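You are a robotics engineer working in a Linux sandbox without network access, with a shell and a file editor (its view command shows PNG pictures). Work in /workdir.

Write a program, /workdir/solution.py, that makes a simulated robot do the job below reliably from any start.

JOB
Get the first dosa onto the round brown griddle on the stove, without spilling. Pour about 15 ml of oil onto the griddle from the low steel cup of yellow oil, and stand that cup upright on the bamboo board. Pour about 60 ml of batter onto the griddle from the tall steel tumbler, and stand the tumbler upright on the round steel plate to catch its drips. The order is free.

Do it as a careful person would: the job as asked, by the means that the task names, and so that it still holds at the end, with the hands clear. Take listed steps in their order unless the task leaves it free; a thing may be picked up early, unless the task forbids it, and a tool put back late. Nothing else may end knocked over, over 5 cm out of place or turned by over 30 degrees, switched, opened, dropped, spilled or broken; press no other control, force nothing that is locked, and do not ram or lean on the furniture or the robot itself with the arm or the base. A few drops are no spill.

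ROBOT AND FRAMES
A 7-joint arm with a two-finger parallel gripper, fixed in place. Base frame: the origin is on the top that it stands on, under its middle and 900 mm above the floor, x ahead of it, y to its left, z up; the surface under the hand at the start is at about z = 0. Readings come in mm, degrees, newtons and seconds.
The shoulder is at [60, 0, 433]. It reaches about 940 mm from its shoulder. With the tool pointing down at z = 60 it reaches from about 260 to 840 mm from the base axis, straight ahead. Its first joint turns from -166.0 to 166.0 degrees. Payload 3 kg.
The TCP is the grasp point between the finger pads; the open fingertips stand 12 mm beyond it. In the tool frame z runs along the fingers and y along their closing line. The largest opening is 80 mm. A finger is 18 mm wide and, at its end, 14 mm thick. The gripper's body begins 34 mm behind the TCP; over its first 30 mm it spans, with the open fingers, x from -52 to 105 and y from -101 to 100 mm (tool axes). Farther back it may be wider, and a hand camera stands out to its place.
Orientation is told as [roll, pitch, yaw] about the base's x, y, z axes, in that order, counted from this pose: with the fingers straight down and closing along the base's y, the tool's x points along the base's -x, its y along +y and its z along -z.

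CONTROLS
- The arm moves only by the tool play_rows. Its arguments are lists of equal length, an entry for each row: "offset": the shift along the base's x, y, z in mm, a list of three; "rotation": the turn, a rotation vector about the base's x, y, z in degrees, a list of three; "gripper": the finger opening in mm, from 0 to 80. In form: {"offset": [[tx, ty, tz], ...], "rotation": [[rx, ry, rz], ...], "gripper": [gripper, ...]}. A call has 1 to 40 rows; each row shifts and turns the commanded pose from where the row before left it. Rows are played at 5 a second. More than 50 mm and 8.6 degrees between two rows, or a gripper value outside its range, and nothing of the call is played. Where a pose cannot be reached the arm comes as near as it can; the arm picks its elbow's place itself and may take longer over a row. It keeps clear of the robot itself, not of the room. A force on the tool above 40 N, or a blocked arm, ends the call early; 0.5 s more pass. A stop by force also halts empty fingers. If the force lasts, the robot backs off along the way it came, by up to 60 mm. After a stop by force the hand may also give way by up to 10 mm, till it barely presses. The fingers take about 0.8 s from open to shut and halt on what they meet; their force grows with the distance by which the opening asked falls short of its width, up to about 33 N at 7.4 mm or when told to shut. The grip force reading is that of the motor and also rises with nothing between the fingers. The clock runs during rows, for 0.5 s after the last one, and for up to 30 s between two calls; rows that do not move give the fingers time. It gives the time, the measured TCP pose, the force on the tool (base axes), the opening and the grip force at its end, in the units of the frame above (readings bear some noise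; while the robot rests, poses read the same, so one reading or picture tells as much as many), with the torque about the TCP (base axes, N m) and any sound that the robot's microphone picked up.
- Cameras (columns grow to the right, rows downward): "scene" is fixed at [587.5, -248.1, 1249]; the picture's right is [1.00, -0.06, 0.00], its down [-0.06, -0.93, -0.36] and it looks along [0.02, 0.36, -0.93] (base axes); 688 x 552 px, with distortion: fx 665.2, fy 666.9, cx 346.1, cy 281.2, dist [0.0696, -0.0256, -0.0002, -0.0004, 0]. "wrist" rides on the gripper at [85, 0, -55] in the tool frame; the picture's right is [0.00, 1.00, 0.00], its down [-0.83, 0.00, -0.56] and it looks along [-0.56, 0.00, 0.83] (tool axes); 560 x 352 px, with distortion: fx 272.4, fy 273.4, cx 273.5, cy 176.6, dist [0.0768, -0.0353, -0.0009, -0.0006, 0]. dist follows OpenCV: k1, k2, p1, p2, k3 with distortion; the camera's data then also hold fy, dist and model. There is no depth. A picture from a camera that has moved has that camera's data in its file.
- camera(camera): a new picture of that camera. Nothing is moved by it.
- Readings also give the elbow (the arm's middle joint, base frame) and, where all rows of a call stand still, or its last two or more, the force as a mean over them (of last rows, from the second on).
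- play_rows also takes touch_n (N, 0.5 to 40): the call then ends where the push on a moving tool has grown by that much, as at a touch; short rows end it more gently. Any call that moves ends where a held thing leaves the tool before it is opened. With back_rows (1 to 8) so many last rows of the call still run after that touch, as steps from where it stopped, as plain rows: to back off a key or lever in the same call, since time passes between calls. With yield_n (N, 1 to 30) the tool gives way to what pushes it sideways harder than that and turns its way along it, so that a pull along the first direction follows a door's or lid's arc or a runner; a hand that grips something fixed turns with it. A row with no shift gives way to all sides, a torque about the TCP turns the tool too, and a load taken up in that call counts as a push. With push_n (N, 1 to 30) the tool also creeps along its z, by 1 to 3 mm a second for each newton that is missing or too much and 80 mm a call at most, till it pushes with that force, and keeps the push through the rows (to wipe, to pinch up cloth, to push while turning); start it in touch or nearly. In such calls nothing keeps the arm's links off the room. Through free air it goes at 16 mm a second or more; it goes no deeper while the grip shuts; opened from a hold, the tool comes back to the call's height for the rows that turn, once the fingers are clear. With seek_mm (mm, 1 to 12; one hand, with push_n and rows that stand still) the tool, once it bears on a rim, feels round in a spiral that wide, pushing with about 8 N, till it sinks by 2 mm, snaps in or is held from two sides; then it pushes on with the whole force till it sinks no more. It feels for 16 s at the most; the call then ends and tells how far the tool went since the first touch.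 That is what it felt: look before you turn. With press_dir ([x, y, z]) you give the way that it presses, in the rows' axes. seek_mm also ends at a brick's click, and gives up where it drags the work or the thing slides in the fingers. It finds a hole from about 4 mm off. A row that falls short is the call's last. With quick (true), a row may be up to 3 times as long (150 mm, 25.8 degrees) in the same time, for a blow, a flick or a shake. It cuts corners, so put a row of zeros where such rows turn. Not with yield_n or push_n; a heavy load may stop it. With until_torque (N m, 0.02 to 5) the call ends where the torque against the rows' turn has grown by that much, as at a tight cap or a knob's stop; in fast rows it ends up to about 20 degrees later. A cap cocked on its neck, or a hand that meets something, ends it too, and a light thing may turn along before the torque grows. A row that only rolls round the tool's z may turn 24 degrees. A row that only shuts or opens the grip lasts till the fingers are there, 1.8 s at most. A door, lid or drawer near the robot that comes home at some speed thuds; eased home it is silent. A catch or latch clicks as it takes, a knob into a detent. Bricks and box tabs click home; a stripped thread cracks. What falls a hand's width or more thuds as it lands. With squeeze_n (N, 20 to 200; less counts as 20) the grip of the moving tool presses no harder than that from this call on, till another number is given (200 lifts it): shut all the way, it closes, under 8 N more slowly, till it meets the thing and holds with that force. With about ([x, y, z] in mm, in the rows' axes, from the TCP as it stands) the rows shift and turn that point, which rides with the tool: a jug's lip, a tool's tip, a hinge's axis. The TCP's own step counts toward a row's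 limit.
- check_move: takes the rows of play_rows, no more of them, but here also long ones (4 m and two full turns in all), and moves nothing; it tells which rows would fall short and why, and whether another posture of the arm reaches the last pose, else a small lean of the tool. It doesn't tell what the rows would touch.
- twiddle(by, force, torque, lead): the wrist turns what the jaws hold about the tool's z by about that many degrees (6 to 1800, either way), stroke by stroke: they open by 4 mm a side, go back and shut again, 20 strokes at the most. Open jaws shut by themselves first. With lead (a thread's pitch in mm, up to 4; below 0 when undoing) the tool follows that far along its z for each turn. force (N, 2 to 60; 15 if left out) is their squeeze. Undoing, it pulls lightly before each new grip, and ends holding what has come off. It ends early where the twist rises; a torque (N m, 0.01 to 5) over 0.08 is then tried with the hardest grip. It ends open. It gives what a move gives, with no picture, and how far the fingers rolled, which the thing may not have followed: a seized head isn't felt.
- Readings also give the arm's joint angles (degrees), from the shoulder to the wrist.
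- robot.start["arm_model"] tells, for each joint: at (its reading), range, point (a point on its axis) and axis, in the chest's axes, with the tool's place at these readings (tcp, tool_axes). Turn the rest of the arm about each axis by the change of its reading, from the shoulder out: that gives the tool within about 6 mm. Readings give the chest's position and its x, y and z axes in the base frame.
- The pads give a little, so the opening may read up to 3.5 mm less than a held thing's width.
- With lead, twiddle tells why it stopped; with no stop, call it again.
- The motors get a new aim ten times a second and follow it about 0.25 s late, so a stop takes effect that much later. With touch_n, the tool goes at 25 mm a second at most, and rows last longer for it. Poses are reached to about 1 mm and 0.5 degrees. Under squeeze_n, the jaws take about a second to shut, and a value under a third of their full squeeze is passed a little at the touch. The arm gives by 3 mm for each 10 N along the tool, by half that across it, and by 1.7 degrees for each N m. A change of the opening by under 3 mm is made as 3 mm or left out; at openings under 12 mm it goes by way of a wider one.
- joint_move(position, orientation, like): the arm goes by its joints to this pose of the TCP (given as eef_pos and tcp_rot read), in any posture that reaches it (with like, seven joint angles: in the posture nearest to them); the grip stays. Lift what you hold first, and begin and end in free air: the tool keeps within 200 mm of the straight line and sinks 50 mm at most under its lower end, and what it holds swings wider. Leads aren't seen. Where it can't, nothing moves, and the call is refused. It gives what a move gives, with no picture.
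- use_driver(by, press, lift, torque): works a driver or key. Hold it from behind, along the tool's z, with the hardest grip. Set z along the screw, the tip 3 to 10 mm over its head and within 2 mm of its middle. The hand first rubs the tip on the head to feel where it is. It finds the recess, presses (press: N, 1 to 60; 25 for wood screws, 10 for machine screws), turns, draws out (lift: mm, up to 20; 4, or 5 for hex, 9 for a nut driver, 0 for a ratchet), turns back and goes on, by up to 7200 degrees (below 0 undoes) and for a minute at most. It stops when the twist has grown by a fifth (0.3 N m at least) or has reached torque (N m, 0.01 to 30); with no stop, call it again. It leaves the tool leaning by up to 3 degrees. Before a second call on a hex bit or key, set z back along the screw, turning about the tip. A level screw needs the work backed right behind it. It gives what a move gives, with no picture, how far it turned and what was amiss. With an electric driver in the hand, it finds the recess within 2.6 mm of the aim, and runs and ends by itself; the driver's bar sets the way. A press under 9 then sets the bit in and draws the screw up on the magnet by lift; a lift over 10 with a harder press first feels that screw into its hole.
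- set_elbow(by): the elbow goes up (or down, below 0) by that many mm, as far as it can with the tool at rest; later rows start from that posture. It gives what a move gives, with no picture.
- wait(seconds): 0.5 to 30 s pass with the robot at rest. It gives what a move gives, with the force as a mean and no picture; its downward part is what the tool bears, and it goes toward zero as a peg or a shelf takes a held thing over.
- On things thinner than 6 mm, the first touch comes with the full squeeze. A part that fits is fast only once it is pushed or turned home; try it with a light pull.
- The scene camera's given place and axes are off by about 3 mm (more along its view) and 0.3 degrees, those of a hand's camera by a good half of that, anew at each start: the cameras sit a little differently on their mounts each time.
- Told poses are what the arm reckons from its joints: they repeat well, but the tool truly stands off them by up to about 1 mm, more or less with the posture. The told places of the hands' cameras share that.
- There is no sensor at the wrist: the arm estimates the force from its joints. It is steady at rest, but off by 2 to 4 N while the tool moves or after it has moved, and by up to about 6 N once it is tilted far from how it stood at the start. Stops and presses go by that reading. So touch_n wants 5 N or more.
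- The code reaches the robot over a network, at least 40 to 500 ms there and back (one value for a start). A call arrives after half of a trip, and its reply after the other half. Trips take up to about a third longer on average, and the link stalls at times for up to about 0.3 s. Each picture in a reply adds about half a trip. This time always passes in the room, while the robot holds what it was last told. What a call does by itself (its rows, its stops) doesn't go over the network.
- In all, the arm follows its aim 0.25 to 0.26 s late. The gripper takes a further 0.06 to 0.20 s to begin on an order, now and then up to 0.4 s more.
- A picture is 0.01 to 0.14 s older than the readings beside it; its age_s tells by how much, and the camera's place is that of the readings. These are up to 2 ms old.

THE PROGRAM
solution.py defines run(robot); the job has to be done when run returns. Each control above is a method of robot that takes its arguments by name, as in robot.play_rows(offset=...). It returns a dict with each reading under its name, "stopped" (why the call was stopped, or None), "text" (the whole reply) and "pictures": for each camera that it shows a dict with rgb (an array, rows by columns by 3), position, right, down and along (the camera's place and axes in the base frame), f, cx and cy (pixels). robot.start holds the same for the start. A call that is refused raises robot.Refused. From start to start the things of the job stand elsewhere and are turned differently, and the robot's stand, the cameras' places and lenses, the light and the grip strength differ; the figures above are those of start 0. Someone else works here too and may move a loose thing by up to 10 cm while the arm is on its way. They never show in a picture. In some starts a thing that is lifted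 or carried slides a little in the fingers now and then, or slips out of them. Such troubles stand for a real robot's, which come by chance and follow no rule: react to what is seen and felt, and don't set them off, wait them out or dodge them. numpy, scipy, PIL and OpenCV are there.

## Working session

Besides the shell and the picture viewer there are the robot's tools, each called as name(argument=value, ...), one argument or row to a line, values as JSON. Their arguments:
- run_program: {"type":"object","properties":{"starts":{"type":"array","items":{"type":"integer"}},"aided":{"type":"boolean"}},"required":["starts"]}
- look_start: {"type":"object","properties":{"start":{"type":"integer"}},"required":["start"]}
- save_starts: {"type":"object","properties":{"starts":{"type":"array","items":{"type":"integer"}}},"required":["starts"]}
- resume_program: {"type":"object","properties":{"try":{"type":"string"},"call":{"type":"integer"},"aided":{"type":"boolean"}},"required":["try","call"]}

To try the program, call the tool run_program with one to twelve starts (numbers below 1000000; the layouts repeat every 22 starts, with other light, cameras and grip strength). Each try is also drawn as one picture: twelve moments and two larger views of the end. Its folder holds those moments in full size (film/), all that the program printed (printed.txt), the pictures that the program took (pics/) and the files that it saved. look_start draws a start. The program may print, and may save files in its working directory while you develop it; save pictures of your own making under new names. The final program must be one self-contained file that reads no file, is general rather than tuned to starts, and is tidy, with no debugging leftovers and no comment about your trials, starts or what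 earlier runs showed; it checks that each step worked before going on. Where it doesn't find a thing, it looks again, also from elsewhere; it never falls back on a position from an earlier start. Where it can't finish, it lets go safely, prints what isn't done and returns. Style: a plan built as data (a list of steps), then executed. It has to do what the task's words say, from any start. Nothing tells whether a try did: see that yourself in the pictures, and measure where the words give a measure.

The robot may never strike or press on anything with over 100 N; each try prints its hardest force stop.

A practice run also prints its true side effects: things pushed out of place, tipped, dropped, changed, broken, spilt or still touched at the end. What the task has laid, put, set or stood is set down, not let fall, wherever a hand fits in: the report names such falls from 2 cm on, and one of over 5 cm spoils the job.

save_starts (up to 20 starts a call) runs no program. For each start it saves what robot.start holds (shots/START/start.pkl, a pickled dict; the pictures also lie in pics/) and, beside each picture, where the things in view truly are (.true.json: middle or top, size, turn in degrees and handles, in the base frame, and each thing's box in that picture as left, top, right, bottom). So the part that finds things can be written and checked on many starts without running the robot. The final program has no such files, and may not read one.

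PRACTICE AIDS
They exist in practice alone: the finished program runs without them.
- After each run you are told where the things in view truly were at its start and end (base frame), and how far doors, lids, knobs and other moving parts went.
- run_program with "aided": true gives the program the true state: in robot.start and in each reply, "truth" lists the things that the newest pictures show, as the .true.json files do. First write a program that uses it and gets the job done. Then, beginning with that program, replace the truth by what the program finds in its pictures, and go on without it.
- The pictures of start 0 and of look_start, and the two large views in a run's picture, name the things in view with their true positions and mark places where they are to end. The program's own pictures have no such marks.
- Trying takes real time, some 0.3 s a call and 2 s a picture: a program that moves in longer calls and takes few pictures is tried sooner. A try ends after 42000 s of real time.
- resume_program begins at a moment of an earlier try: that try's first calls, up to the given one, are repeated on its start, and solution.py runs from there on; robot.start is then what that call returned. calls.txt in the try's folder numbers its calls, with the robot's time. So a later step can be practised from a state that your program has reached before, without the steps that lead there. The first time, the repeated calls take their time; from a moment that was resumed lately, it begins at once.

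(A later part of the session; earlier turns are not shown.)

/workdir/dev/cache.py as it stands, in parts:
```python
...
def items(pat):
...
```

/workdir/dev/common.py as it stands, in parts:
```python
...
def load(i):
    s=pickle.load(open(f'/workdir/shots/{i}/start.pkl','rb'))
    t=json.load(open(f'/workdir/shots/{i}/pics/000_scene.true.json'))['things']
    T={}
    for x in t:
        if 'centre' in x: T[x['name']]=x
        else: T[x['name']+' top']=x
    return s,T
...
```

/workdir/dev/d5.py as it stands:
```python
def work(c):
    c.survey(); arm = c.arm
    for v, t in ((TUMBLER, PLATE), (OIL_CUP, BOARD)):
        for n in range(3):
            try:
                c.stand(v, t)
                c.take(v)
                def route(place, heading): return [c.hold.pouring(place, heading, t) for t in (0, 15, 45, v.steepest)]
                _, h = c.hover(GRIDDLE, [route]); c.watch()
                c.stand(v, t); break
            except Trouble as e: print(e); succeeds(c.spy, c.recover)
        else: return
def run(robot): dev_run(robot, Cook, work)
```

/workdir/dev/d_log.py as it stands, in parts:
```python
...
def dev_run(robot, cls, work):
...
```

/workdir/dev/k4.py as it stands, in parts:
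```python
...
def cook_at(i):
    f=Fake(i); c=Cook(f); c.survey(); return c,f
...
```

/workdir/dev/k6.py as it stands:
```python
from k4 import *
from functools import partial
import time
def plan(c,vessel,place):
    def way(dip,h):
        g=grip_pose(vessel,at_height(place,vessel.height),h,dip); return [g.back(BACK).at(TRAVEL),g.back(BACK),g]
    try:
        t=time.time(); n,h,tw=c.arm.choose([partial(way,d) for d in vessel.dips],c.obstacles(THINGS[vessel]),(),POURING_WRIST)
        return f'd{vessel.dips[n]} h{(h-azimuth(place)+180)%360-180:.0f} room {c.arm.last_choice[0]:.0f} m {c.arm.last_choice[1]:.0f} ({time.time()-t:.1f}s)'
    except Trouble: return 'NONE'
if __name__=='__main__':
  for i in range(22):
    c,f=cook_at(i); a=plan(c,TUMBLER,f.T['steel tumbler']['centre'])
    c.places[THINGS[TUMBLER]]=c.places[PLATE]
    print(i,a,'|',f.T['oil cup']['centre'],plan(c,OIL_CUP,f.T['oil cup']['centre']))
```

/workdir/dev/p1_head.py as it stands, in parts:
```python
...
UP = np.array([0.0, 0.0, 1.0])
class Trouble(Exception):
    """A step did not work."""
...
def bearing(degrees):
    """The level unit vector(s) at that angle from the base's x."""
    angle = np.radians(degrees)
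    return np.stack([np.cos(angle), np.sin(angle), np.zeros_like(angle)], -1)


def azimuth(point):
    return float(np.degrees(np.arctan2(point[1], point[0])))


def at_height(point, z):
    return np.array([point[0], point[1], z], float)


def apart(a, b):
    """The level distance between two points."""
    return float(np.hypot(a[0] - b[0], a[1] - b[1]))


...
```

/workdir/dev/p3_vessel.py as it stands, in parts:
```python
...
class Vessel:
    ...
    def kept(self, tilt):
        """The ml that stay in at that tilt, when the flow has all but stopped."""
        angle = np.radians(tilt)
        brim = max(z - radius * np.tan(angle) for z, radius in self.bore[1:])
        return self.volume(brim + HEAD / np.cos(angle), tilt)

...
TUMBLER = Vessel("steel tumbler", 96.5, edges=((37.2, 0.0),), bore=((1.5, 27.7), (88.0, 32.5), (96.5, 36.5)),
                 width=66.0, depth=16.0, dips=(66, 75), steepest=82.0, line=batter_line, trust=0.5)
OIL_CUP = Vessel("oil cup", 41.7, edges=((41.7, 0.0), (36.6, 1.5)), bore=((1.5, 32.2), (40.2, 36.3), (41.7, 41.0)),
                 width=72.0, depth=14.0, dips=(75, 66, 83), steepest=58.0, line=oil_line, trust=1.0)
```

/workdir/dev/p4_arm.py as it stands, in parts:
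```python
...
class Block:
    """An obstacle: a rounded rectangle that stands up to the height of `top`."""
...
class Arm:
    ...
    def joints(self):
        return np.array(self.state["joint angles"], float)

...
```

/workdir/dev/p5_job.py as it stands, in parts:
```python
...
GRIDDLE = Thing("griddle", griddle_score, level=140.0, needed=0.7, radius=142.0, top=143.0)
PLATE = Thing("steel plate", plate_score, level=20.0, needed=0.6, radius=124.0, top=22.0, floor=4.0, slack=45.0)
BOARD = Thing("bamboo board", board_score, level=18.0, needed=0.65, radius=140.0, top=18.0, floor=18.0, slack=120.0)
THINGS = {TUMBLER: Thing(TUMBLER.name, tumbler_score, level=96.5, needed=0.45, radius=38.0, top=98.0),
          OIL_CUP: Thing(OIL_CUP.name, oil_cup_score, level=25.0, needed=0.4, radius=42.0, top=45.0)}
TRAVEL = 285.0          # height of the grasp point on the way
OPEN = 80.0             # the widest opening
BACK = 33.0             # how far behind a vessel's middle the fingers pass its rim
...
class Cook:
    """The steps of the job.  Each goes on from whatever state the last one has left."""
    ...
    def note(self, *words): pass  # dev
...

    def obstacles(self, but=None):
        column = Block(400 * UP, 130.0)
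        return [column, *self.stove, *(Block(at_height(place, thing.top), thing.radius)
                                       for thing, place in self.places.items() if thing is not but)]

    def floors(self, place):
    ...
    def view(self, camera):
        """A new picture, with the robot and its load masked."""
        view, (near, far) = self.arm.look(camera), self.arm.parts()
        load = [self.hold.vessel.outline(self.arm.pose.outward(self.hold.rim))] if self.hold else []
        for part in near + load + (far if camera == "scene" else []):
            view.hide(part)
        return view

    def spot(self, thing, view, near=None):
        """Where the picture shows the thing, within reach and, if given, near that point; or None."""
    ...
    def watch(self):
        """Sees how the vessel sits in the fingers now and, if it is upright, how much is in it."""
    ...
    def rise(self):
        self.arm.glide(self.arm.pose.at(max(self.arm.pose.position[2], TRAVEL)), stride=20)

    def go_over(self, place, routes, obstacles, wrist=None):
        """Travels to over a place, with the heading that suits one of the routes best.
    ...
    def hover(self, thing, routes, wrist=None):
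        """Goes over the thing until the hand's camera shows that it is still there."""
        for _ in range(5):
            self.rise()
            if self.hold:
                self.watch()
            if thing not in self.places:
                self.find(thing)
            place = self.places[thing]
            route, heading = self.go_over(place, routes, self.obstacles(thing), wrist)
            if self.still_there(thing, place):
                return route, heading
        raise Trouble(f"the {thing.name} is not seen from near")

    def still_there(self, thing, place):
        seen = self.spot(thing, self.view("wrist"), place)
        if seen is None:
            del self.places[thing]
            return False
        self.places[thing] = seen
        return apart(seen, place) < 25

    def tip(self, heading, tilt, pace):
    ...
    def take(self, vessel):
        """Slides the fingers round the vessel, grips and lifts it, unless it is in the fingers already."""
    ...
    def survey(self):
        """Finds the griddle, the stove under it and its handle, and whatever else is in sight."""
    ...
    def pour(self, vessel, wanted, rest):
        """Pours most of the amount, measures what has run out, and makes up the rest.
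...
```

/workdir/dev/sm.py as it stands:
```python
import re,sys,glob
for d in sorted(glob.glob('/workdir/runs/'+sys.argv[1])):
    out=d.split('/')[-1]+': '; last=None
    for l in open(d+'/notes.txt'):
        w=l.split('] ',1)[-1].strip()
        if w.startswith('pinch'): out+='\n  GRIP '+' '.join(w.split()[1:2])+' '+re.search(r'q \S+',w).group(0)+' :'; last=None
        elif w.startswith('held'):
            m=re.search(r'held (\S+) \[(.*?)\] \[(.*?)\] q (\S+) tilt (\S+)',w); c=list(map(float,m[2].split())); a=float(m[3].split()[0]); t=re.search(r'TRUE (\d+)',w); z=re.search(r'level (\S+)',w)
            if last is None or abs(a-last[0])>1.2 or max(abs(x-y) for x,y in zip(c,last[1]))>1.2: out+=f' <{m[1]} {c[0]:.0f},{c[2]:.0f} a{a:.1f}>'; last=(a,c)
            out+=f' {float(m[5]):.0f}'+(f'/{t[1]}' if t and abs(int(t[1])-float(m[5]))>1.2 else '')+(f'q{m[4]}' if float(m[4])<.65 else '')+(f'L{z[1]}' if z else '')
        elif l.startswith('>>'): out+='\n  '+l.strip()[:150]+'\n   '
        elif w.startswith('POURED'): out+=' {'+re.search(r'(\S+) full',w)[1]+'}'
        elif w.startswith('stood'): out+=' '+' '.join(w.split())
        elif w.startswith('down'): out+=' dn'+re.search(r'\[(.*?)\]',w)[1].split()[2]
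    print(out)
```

```bash
cd /workdir/dev; sed -i 's/c.places\[PLATE\]$/c.places.get(PLATE,np.array([380.,-10,0]))/; s/range(22)/range(10,22)/' k6.py; python k6.py; cat > k7.py <<'E'
from k6 import *
c,f=cook_at(0); c.places[THINGS[TUMBLER]]=c.places[PLATE]
for y in (110,90,70,40,0,-50,-100):
    print(y,*(plan(c,OIL_CUP,np.array([x,y,0.])).split(' (')[0].replace('room ','r').replace('m ','m').ljust(19) for x in (700,780,840,870,900,930,960)))
E
python k7.py
```

```text
10 d66 h-97 room 69 m 25 (0.2s) | [802.0, 67.0, 22.0] d66 h80 room 31 m 25 (0.5s)
11 d66 h-95 room 85 m 25 (0.2s) | [820.0, 5.0, 22.0] d75 h-65 room 42 m 25 (0.4s)
12 d66 h112 room 31 m 25 (0.3s) | [818.0, 75.0, 22.0] d66 h65 room 31 m 25 (0.6s)
13 d66 h-95 room 114 m 25 (0.2s) | [842.0, 51.0, 22.0] d66 h61 room 44 m 20 (0.8s)
14 d66 h-92 room 54 m 25 (0.3s) | [786.0, 33.0, 22.0] d75 h98 room 45 m 25 (0.4s)
15 d66 h-97 room 45 m 25 (0.2s) | [798.0, 2.0, 22.0] d75 h-90 room 45 m 25 (0.4s)
16 d66 h-94 room 40 m 25 (0.2s) | [801.0, 2.0, 22.0] d75 h-90 room 34 m 25 (0.3s)
17 d66 h-93 room 73 m 25 (0.2s) | [647.0, -561.0, 22.0] d66 h41 room 34 m 9 (0.8s)
18 d66 h-89 room 71 m 25 (0.2s) | [883.0, -3.0, 22.0] d66 h-10 room 39 m 15 (1.7s)
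19 d66 h-96 room 56 m 25 (0.2s) | [780.0, 50.0, 22.0] d75 h101 room 33 m 25 (0.4s)
20 d66 h-93 room 73 m 25 (0.2s) | [839.0, -67.0, 22.0] d75 h-30 room 97 m 24 (0.5s)
21 d66 h-92 room 134 m 25 (0.3s) | [814.0, 97.0, 22.0] d66 h68 room 14 m 25 (0.4s)
110 d66 h101 r14 m25    d66 h87 r14 m25     d66 h63 r14 m16     NONE                NONE                NONE                NONE               
90 d66 h113 r22 m25    d66 h84 r18 m25     d66 h59 r17 m20     d66 h44 r8 m5       NONE                NONE                NONE               
70 d75 h119 r30 m25    d66 h95 r34 m25     d66 h60 r32 m21     d66 h50 r35 m4      NONE                NONE                NONE               
40 d75 h-123 r28 m25   d75 h102 r48 m25    d75 h62 r34 m16     d66 h47 r51 m9      NONE                NONE                NONE               
0 d75 h-90 r63 m25    d75 h-90 r57 m25    d75 h-20 r36 m25    d75 h-5 r43 m13     NONE                NONE                NONE               
-50 d75 h-91 r113 m25   d75 h-91 r96 m25    d75 h-26 r76 m24    d66 h-22 r73 m19    NONE                NONE                NONE               
-100 d75 h-92 r161 m25   d75 h-93 r145 m25   d75 h-28 r123 m23   d66 h-18 r119 m17   NONE                NONE                NONE               
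```

```bash
cd /workdir/dev; python - <<'E'
s=open('d5.py').read()
s=s.replace("c.survey(); arm = c.arm\n","c.survey(); arm = c.arm\n    rng = np.random.default_rng(int(abs(arm.joints.sum()) * 10))\n    for t in (PLATE, BOARD, THINGS[TUMBLER], THINGS[OIL_CUP]):\n        if t in c.places:\n            d = 100 * bearing(rng.uniform(0, 360)); d = d if np.linalg.norm(c.places[t] + d) < 850 else -d\n            c.places[t] = c.places[t] + d; c.note('shift', t.name, d)\n")
open('d6.py','w').write(s)
E
./mk.sh p1_head.py p2_view.py p3_vessel.py p4_arm.py p5_job.py d_log.py d6.py
```

```text
(no output)
```

run_program(
  starts=[17,39,21,29,30,34],
  aided=true,
)

```text
start 17: the program ran to its end; ended at 239 s after 130 calls; force stops 0; side effects: none; picture: runs/020_start17/film.png
truly, at the start (base frame, mm): oil cup middle [647.0, -561.0, 22.0], turned 175.0 degrees; tawa griddle middle [814.0, -422.0, 154.0], turned -83.0 degrees; bamboo board top [403.0, -7.0, 18.0], turned -45.0 degrees; steel tumbler middle [342.0, -371.0, 49.0], turned -7.0 degrees; steel plate top [161.0, -224.0, 4.0], turned 49.0 degrees
truly, at the end (base frame, mm): oil cup middle [367.0, 82.0, 40.0], turned 4.0 degrees; tawa griddle middle [814.0, -422.0, 154.0], turned -83.0 degrees; bamboo board top [403.0, -7.0, 18.0], turned -45.0 degrees; steel tumbler middle [163.0, -226.0, 53.0], turned -133.0 degrees; bamboo board middle [403.0, -7.0, 9.0], turned -45.0 degrees; salt tin lid middle [470.0, 287.0, 56.0], turned -45.0 degrees; salt tin middle [470.0, 287.0, 25.0], turned -45.0 degrees; teaspoon middle [527.0, 237.0, 7.0], turned 40.0 degrees; dial middle [424.0, 382.0, 48.0], turned to 0.0 degrees (shut 0.0, open 355.0); red check tea towel middle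 [639.0, 131.0, 3.0], its own corners [[657.0, 5.0, 1.0], [662.0, 10.0, 3.0], [656.0, 14.0, 4.0], [653.0, 13.0, 7.0]], 26% lying open; kitchen timer middle [424.0, 382.0, 17.0], turned -45.0 degrees; water jug middle [232.0, 416.0, 73.0], turned 153.0 degrees; flour tin lid middle [347.0, 488.0, 106.0], turned -58.0 degrees
truly, parts that move: left stove knob turns from 0 (shut) to 165 (open) degrees: 0 at the start, 0 to 0 on the way, 0 at the end; top right drawer unit drawer slides from 0 (shut) to 475 (open) mm: 0 at the start, 0 to 0 on the way, 0 at the end; right stove knob turns from 0 (shut) to 165 (open) degrees: 0 at the start, 0 to 0 on the way, 0 at the end; dial turns from 0 (shut) to 355 (open) degrees: 0 at the start, 0 to 0 on the way, 0 at the end

start 39: the program ran to its end; ended at 129 s after 72 calls; force stops 0; side effects: none; picture: runs/020_start39/film.png
truly, at the start (base frame, mm): oil cup middle [647.0, -561.0, 22.0], turned 175.0 degrees; tawa griddle middle [814.0, -422.0, 154.0], turned -83.0 degrees; bamboo board top [403.0, -7.0, 18.0], turned -45.0 degrees; steel tumbler middle [342.0, -371.0, 49.0], turned -7.0 degrees; steel plate top [161.0, -224.0, 4.0], turned 49.0 degrees
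truly, at the end (base frame, mm): oil cup middle [647.0, -561.0, 22.0], turned 175.0 degrees; tawa griddle middle [814.0, -422.0, 154.0], turned -83.0 degrees; bamboo board top [403.0, -7.0, 18.0], turned -45.0 degrees; steel tumbler middle [159.0, -223.0, 53.0], turned -132.0 degrees; steel plate top [161.0, -224.0, 4.0], turned 49.0 degrees; steel plate middle [161.0, -224.0, 11.0], turned 49.0 degrees; bamboo board middle [403.0, -7.0, 9.0], turned -45.0 degrees
truly, parts that move: left stove knob turns from 0 (shut) to 165 (open) degrees: 0 at the start, 0 to 0 on the way, 0 at the end; top right drawer unit drawer slides from 0 (shut) to 475 (open) mm: 0 at the start, 0 to 0 on the way, 0 at the end
no way of the hand is clear and within reach
no way of the hand is clear and within reach
no way of the hand is clear and within reach

start 21: the program ran to its end; ended at 261 s after 130 calls; force stops 0; side effects: none; picture: runs/020_start21/film.png
truly, at the start (base frame, mm): oil cup middle [814.0, 97.0, 22.0], turned -175.0 degrees; tawa griddle middle [874.0, 277.0, 154.0], turned -38.0 degrees; bamboo board top [290.0, 280.0, 18.0], turned 0.0 degrees; steel tumbler middle [610.0, -88.0, 49.0], turned 125.0 degrees; steel plate top [279.0, -41.0, 4.0], turned 83.0 degrees; bamboo board middle [290.0, 280.0, 9.0], turned 0.0 degrees; salt tin lid middle [130.0, 535.0, 56.0], turned 0.0 degrees; red check tea towel middle [359.0, 545.0, 3.0], its own corners [[461.0, 469.0, 1.0], [462.0, 475.0, 3.0], [454.0, 473.0, 4.0], [452.0, 471.0, 7.0]], 26% lying open
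truly, at the end (base frame, mm): oil cup middle [286.0, 265.0, 40.0], turned -45.0 degrees; tawa griddle middle [874.0, 277.0, 154.0], turned -38.0 degrees; bamboo board top [290.0, 280.0, 18.0], turned 0.0 degrees; steel tumbler middle [281.0, -39.0, 53.0], turned 6.0 degrees; steel plate top [279.0, -41.0, 4.0], turned 83.0 degrees; bamboo board middle [290.0, 280.0, 9.0], turned 0.0 degrees; salt tin lid middle [130.0, 535.0, 56.0], turned 0.0 degrees; red check tea towel middle [359.0, 545.0, 3.0], its own corners [[461.0, 469.0, 1.0], [462.0, 475.0, 3.0], [454.0, 473.0, 4.0], [452.0, 471.0, 7.0]], 26% lying open; steel ladle middle [571.0, 268.0, 16.0], turned 88.0 degrees; salt tin middle [130.0, 535.0, 25.0], turned 0.0 degrees; teaspoon middle [205.0, 540.0, 7.0], turned 85.0 degrees; flour tin lid middle [-82.0, 415.0, 106.0], turned 3.0 degrees; water jug middle [-90.0, 296.0, 73.0], turned -166.0 degrees; money plant middle [578.0, 539.0, 113.0], turned 0.0 degrees; steel plate middle [279.0, -41.0, 11.0], turned 83.0 degrees; dial middle [30.0, 570.0, 48.0], turned to 0.0 degrees (shut 0.0, open 355.0)
truly, parts that move: left stove knob turns from 0 (shut) to 165 (open) degrees: 0 at the start, 0 to 0 on the way, 0 at the end; top right drawer unit drawer slides from 0 (shut) to 475 (open) mm: 0 at the start, 0 to 0 on the way, 0 at the end; right stove knob turns from 0 (shut) to 165 (open) degrees: 0 at the start, 0 to 0 on the way, 0 at the end; dial turns from 0 (shut) to 355 (open) degrees: 0 at the start, 0 to 0 on the way, 0 at the end

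start 29: the program ran to its end; ended at 244 s after 144 calls; force stops 0; side effects: none; picture: runs/020_start29/film.png
truly, at the start (base frame, mm): oil cup middle [880.0, 12.0, 22.0], turned -143.0 degrees; tawa griddle middle [874.0, 277.0, 154.0], turned -38.0 degrees; bamboo board top [290.0, 280.0, 18.0], turned 0.0 degrees; steel tumbler middle [714.0, -3.0, 49.0], turned -117.0 degrees; steel plate top [380.0, -10.0, 4.0], turned 0.0 degrees; bamboo board middle [290.0, 280.0, 9.0], turned 0.0 degrees; salt tin lid middle [130.0, 535.0, 56.0], turned 0.0 degrees; salt tin middle [130.0, 535.0, 25.0], turned 0.0 degrees; teaspoon middle [205.0, 540.0, 7.0], turned 85.0 degrees; red check tea towel middle [359.0, 545.0, 3.0], its own corners [[461.0, 469.0, 1.0], [462.0, 475.0, 3.0], [454.0, 473.0, 4.0], [452.0, 471.0, 7.0]], 26% lying open
truly, at the end (base frame, mm): oil cup middle [256.0, 240.0, 40.0], turned 168.0 degrees; tawa griddle middle [874.0, 277.0, 154.0], turned -38.0 degrees; bamboo board top [290.0, 280.0, 18.0], turned 0.0 degrees; steel tumbler middle [379.0, -9.0, 53.0], turned 155.0 degrees; steel plate top [380.0, -10.0, 4.0], turned 0.0 degrees; bamboo board middle [290.0, 280.0, 9.0], turned 0.0 degrees; salt tin lid middle [130.0, 535.0, 56.0], turned 0.0 degrees; water jug middle [-90.0, 296.0, 73.0], turned -166.0 degrees; flour tin lid middle [-82.0, 415.0, 106.0], turned 3.0 degrees; salt tin middle [130.0, 535.0, 25.0], turned 0.0 degrees; teaspoon middle [205.0, 540.0, 7.0], turned 85.0 degrees; red check tea towel middle [359.0, 545.0, 3.0], its own corners [[461.0, 469.0, 1.0], [462.0, 475.0, 3.0], [454.0, 473.0, 4.0], [452.0, 471.0, 7.0]], 26% lying open; steel plate middle [380.0, -10.0, 11.0], turned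 0.0 degrees; flour tin middle [-83.0, 413.0, 50.0], turned 3.0 degrees; dial middle [30.0, 570.0, 48.0], turned to 0.0 degrees (shut 0.0, open 355.0); steel ladle middle [571.0, 268.0, 16.0], turned 88.0 degrees
truly, parts that move: left stove knob turns from 0 (shut) to 165 (open) degrees: 0 at the start, 0 to 0 on the way, 0 at the end; right stove knob turns from 0 (shut) to 165 (open) degrees: 0 at the start, 0 to 0 on the way, 0 at the end; dial turns from 0 (shut) to 355 (open) degrees: 0 at the start, 0 to 0 on the way, 0 at the end
the bamboo board is not seen from near

start 30: the program ran to its end; ended at 227 s after 124 calls; force stops 0; side effects: none; picture: runs/020_start30/film.png
truly, at the start (base frame, mm): oil cup middle [890.0, -13.0, 22.0], turned -59.0 degrees; tawa griddle middle [874.0, 277.0, 154.0], turned -38.0 degrees; bamboo board top [290.0, 280.0, 18.0], turned 0.0 degrees; steel tumbler middle [744.0, 56.0, 49.0], turned -115.0 degrees; steel plate top [380.0, -10.0, 4.0], turned 0.0 degrees
truly, at the end (base frame, mm): oil cup middle [282.0, 264.0, 40.0], turned -160.0 degrees; tawa griddle middle [874.0, 277.0, 154.0], turned -38.0 degrees; bamboo board top [290.0, 280.0, 18.0], turned 0.0 degrees; steel tumbler middle [379.0, -9.0, 53.0], turned -107.0 degrees; steel plate top [380.0, -10.0, 4.0], turned 0.0 degrees; bamboo board middle [290.0, 280.0, 9.0], turned 0.0 degrees; salt tin lid middle [130.0, 535.0, 56.0], turned 0.0 degrees; red check tea towel middle [359.0, 545.0, 3.0], its own corners [[461.0, 469.0, 1.0], [462.0, 475.0, 3.0], [454.0, 473.0, 4.0], [452.0, 471.0, 7.0]], 26% lying open; steel ladle middle [571.0, 268.0, 16.0], turned 88.0 degrees; salt tin middle [130.0, 535.0, 25.0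], turned 0.0 degrees; teaspoon middle [205.0, 540.0, 7.0], turned 85.0 degrees; steel plate middle [380.0, -10.0, 11.0], turned 0.0 degrees; water jug middle [-90.0, 296.0, 73.0], turned -166.0 degrees; flour tin lid middle [-82.0, 415.0, 106.0], turned 3.0 degrees; money plant middle [578.0, 539.0, 113.0], turned 0.0 degrees; dial middle [30.0, 570.0, 48.0], turned to 0.0 degrees (shut 0.0, open 355.0)
truly, parts that move: left stove knob turns from 0 (shut) to 165 (open) degrees: 0 at the start, 0 to 0 on the way, 0 at the end; top right drawer unit drawer slides from 0 (shut) to 475 (open) mm: 0 at the start, 0 to 0 on the way, 0 at the end; right stove knob turns from 0 (shut) to 165 (open) degrees: 0 at the start, 0 to 0 on the way, 0 at the end; dial turns from 0 (shut) to 355 (open) degrees: 0 at the start, 0 to 0 on the way, 0 at the end

start 34: the program ran to its end; ended at 239 s after 130 calls; force stops 0; side effects: none; picture: runs/020_start34/film.png
truly, at the start (base frame, mm): oil cup middle [818.0, 75.0, 22.0], turned -29.0 degrees; tawa griddle middle [874.0, 277.0, 154.0], turned -38.0 degrees; bamboo board top [290.0, 280.0, 18.0], turned 0.0 degrees; steel tumbler middle [673.0, 98.0, 49.0], turned -92.0 degrees; steel plate top [380.0, -10.0, 4.0], turned 0.0 degrees; steel plate middle [380.0, -10.0, 11.0], turned 0.0 degrees
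truly, at the end (base frame, mm): oil cup middle [243.0, 316.0, 40.0], turned 115.0 degrees; tawa griddle middle [874.0, 277.0, 154.0], turned -38.0 degrees; bamboo board top [290.0, 280.0, 18.0], turned 0.0 degrees; steel tumbler middle [382.0, -8.0, 53.0], turned -97.0 degrees; steel plate top [380.0, -10.0, 4.0], turned 0.0 degrees; bamboo board middle [290.0, 280.0, 9.0], turned 0.0 degrees; salt tin lid middle [130.0, 535.0, 56.0], turned 0.0 degrees; salt tin middle [130.0, 535.0, 25.0], turned 0.0 degrees; teaspoon middle [205.0, 540.0, 7.0], turned 85.0 degrees; red check tea towel middle [359.0, 545.0, 3.0], its own corners [[461.0, 469.0, 1.0], [462.0, 475.0, 3.0], [454.0, 473.0, 4.0], [452.0, 471.0, 7.0]], 26% lying open; flour tin lid middle [-82.0, 415.0, 106.0], turned 3.0 degrees; dial middle [30.0, 570.0, 48.0], turned to 0.0 degrees (shut 0.0, open 355.0); water jug middle [-90.0, 296.0, 73.0], turned -166.0 degrees; kitchen timer middle [30.0, 570.0, 17.0], turned 0.0 degrees; flour tin middle [-83.0, 413.0, 50.0], turned 3.0 degrees; steel ladle middle [571.0, 268.0, 16.0], turned 88.0 degrees
truly, parts that move: left stove knob turns from 0 (shut) to 165 (open) degrees: 0 at the start, 0 to 0 on the way, 0 at the end; top right drawer unit drawer slides from 0 (shut) to 475 (open) mm: 0 at the start, 0 to 0 on the way, 0 at the end; right stove knob turns from 0 (shut) to 165 (open) degrees: 0 at the start, 0 to 0 on the way, 0 at the end; dial turns from 0 (shut) to 355 (open) degrees: 0 at the start, 0 to 0 on the way, 0 at the end
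```

```bash
cd /workdir/dev; python sm.py '020*' | cut -c1-250
```

```text
020_start17: 
  GRIP 67.2 q 0.84 : <67.2 8,-14 a23.3> 0L37.0 1L37.0 1L36.4 1L37.0 0L36.2 0L36.3 dn0.09 stood [ 0.24 1.13 -2.05] 0.78
  GRIP 67.2 q 0.86 : <67.2 8,-14 a22.7> 1L38.4 1L37.8 1L37.4 1L37.0 <66.9 8,-15 a23.9> 1L36.4 1L36.0 0L35.9 dn0.09 stood [ 0.48 1.01 -2.84] 0.82
  GRIP 73.6 q 0.82 : <73.6 7,-12 a23.7> 0L19.2 0L19.2 0L19.0 1L19.2 0L19.1 1L19.0 dn-0.76 stood [ 0.15 -0.96 -0.62] 0.83
  GRIP 74.2 q 0.82 : <74.2 5,-13 a15.1> 0L19.2 0L19.2 0L19.5 1L19.0 1L18.8 1L19.2 0L19.0 dn-0.48 stood [ 0.64 0.31 -0.51] 0.84
020_start21: 
  GRIP 66.6 q 0.89 : <66.6 8,-14 a24.1> 1L45.8 1L45.8 1L45.6 0L45.4 1L44.2 0/2L44.0 dn1.42 stood [-3.98 0.54 -1.1 ] 0.81
  GRIP 66.2 q 0.91 : <66.2 8,-14 a22.5> 1L47.4 1L47.4 1L47.2 1L46.0 1L46.0 0L47.0 0L46.2 dn-0.17 stood [-0.14 1.22 -0.8 ] 0.85
  GRIP 73.6 q 0.89 : <73.6 7,-12 a23.4> 0L14.9 0L14.9 0L14.7 <73.6 7,-12 a23.6> 1L14.6 0L14.6 0L14.6 dn-0.13 stood [0.32 0.06 0.07] 0.85
  GRIP 73.9 q 0.85 : <73.9 5,-13 a14.7> 0L15.0 0L15.0 0L15.0 0L14.9 0L14.8 1L14.8 0L15.2 dn-0.26 stood [ 0.65 0.18 -0.39] 0.88
020_start29: 
  GRIP 67.1 q 0.90 : <67.1 8,-14 a23.6> 1L40.6 2/0L40.0 1/0L39.0 1L40.3 1L40.2 <67.1 10,-14 a24.1> 1L38.6 dn-0.22 stood [-1.87 2.16 -2.2 ] 0.86
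  GRIP 67.2 q 0.85 : <67.2 8,-14 a22.6> 0L41.2 1L41.6 1L40.6 <67.3 9,-14 a23.4> 1L40.0 1L40.2 1L40.8 1L39.9 dn0.98 stood [-1.04 1.17 -1.63] 0.86
  GRIP 74.3 q 0.73 : <74.3 7,-12 a23.5> 0L16.3 0L16.5 0L16.4 0L16.5 0L16.6 <74.3 6,-12 a23.2> 0L16.5 0L16.4
  >> the bamboo board is not seen from near
    0L16.5 0L16.9 0L16.5 0L16.6 dn-0.05 stood [ 0.45 0.75 -0.29] 0.86
  GRIP 72.9 q 0.82 : <72.9 5,-13 a15.2> 0L16.6 0L16.6 <74.3 3,-6 a-0.1> 15 0L16.4 0L16.6 1L16.4 0L16.2 dn-0.62 stood [-0.08 0.37 -0.69] 0.83
020_start30: 
  GRIP 67.5 q 0.85 : <67.5 8,-14 a23.0> 1L43.0 1L43.4 0L42.2 1L43.2 1L42.2 1L41.6 dn-0.34 stood [-0.96 2.31 -2.02] 0.77
  GRIP 67.3 q 0.88 : <67.3 8,-14 a22.5> 1L43.2 2L43.6 2L43.7 2L42.0 <67.3 8,-13 a23.9> 2L41.6 1L40.6 1L41.2 dn0.35 stood [-1.01 0.82 -2.81] 0.85
  GRIP 72.6 q 0.72 : <72.6 7,-12 a22.9> 0L14.9 1L14.9 0L14.7 0L14.9 0L14.7 dn-2. stood [ 0.14 -0.25 -1.31] 0.83
  GRIP 73.2 q 0.80 : <73.2 5,-13 a15.0> 0L14.8 0L14.8 0L15.0 0L14.8 0L14.8 1L15.0 0L15.0 dn0.14 stood [ 0.1 -0.7 0.28] 0.83
020_start34: 
  GRIP 66.5 q 0.83 : <66.5 8,-14 a22.7> 1L39.4 1L39.6 2/0L40.2 1L39.2 1L38.2 1L38.0 dn1.33 stood [-1.54 -1.1 -1.4 ] 0.87
  GRIP 66.0 q 0.92 : <66.0 8,-14 a22.5> 1L39.4 1L39.0 1/0L39.8 2L38.0 <66.0 9,-13 a23.8> 2L37.8 <66.0 7,-13 a23.3> 1L38.6 0L38.2 dn-0.6 stood [-0.13 0.97 -2.52] 0.89
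  GRIP 73.5 q 0.82 : <73.5 7,-12 a23.0> 0L14.7 0L14.7 0L14.7 0L14.6 <73.5 6,-13 a22.9> 0L14.6 0L14.4 dn-0.3 stood [0.7 0.08 0.12] 0.91
  GRIP 73.5 q 0.84 : <73.5 5,-13 a14.5> 0L14.8 0L15.0 1L15.0 0L15.0 1L14.8 0L14.8 0L15.0 0L14.8 dn-0.12 stood [-0.24 0.16 0.18] 0.91
020_start39: 
  GRIP 67.5 q 0.87 : <67.5 8,-14 a23.5> 0L44.2 1L43.8 1L43.2 <67.5 10,-15 a24.1> 0L42.0 <67.5 10,-16 a24.2> 1L40.6 1/2L40.0 dn3.19 stood [-3.52 -0.41 -1.04] 0.82
  GRIP 66.9 q 0.89 : <66.9 8,-14 a23.1> 1L44.4 1/0L44.3 1/0L43.5 0L43.7 <66.9 7,-15 a24.4> 1L42.8 1L41.4 0/2L41.0 dn1.36 stood [-1.61 3.04 -1.26] 0.8
  >> no way of the hand is clear and within reach
   
  >> no way of the hand is clear and within reach
   
  >> no way of the hand is clear and within reach
   
```

```bash
cd /workdir/dev; python - <<'E'
def sub(path,old,new):
    s=open(path).read(); assert old in s,(path,old); open(path,'w').write(s.replace(old,new,1))
p='p5_job.py'
sub(p,'''            place = self.places[thing]
            route, heading = self.go_over(place, routes, self.obstacles(thing), wrist)
            if self.still_there(thing, place):
                return route, heading
        raise Trouble(f"the {thing.name} is not seen from near")

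    def still_there(self, thing, place):
        seen = self.spot(thing, self.view("wrist"), place)
        if seen is None:
            del self.places[thing]
            return False
        self.places[thing] = seen
        return apart(seen, place) < 25
''','''            place = self.places.pop(thing)
            place[:2] *= min(1.0, REACH / np.hypot(*place[:2]))
            route, heading = self.go_over(place, routes, self.obstacles(), wrist)
            seen = self.spot(thing, self.view("wrist"), place)
            if seen is not None:
                self.places[thing] = seen
                if apart(seen, place) < max(30, thing.slack / 2):
                    return route, heading
        raise Trouble(f"the {thing.name} is not seen from near")
''')
sub(p,'''    def obstacles(self, but=None):
        column = Block(400 * UP, 130.0)
        return [column, *self.stove, *(Block(at_height(place, thing.top), thing.radius)
                                       for thing, place in self.places.items() if thing is not but)]
''','''    def obstacles(self):
        column = Block(400 * UP, 130.0)
        return [column, *self.stove,
                *(Block(at_height(place, thing.top), thing.radius) for thing, place in self.places.items())]
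''')
sub(p,'''OPEN = 80.0 ''','''REACH = 882.0           # the farthest that it aims from the base before it has looked from near
OPEN = 80.0 ''')
E
cat > d7.py <<'E'
class Spill(Cook):
    def hover(self, thing, routes, wrist=None):
        if thing is not GRIDDLE: return Cook.hover(self, thing, routes, wrist)
        self.rise(); self.watch()
        self.places[GRIDDLE] = self.target
        return self.go_over(self.target, routes, [Block(400 * UP, 130.0)], wrist)
def work(c):
    c.survey()
    v, ml, t = (TUMBLER, 60.0, PLATE) if int(c.spy.start['pictures']['scene']['rgb'].sum()) % 2 else (OIL_CUP, 15.0, BOARD)
    c.take(v); c.target = c.hold.origin + 40 * bearing(azimuth(c.hold.origin))
    c.pour(v, ml, t); k = c.contents[v]
    print(v.name, f'{k.poured:.1f}/{k.full:.0f} tilt {k.tilt:.1f} kept {v.kept(k.tilt):.1f}', np.round(k.readings, 1))
def run(robot): dev_run(robot, Spill, work)
E
./mk.sh p1_head.py p2_view.py p3_vessel.py p4_arm.py p5_job.py d_log.py d7.py; python - <<'E'
from common import *
print([(i,int(load(i)[0]['pictures']['scene']['rgb'].sum())%2) for i in range(0,44)])
E
grep -n "self.places\[.*\] = " p5_job.py
```

```text
[(0, 1), (1, 0), (2, 1), (3, 0), (4, 0), (5, 0), (6, 1), (7, 0), (8, 0), (9, 1), (10, 0), (11, 0), (12, 1), (13, 1), (14, 0), (15, 1), (16, 1), (17, 0), (18, 1), (19, 1), (20, 1), (21, 1), (22, 0), (23, 1), (24, 0), (25, 1), (26, 0), (27, 0), (28, 1), (29, 0), (30, 1), (31, 0), (32, 0), (33, 1), (34, 1), (35, 0), (36, 0), (37, 0), (38, 1), (39, 0), (40, 1), (41, 1), (42, 0), (43, 0)]
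164:                self.places[thing] = point
227:                self.places[thing] = seen
269:                centre = self.places[thing] = rim.centre + view.axes[2] * error / view.axes[2, 2]
313:        self.places[THINGS[vessel]] = foot
331:                self.places[THINGS[self.hold.vessel]] = rim.centre
370:                self.places[thing] = point
```

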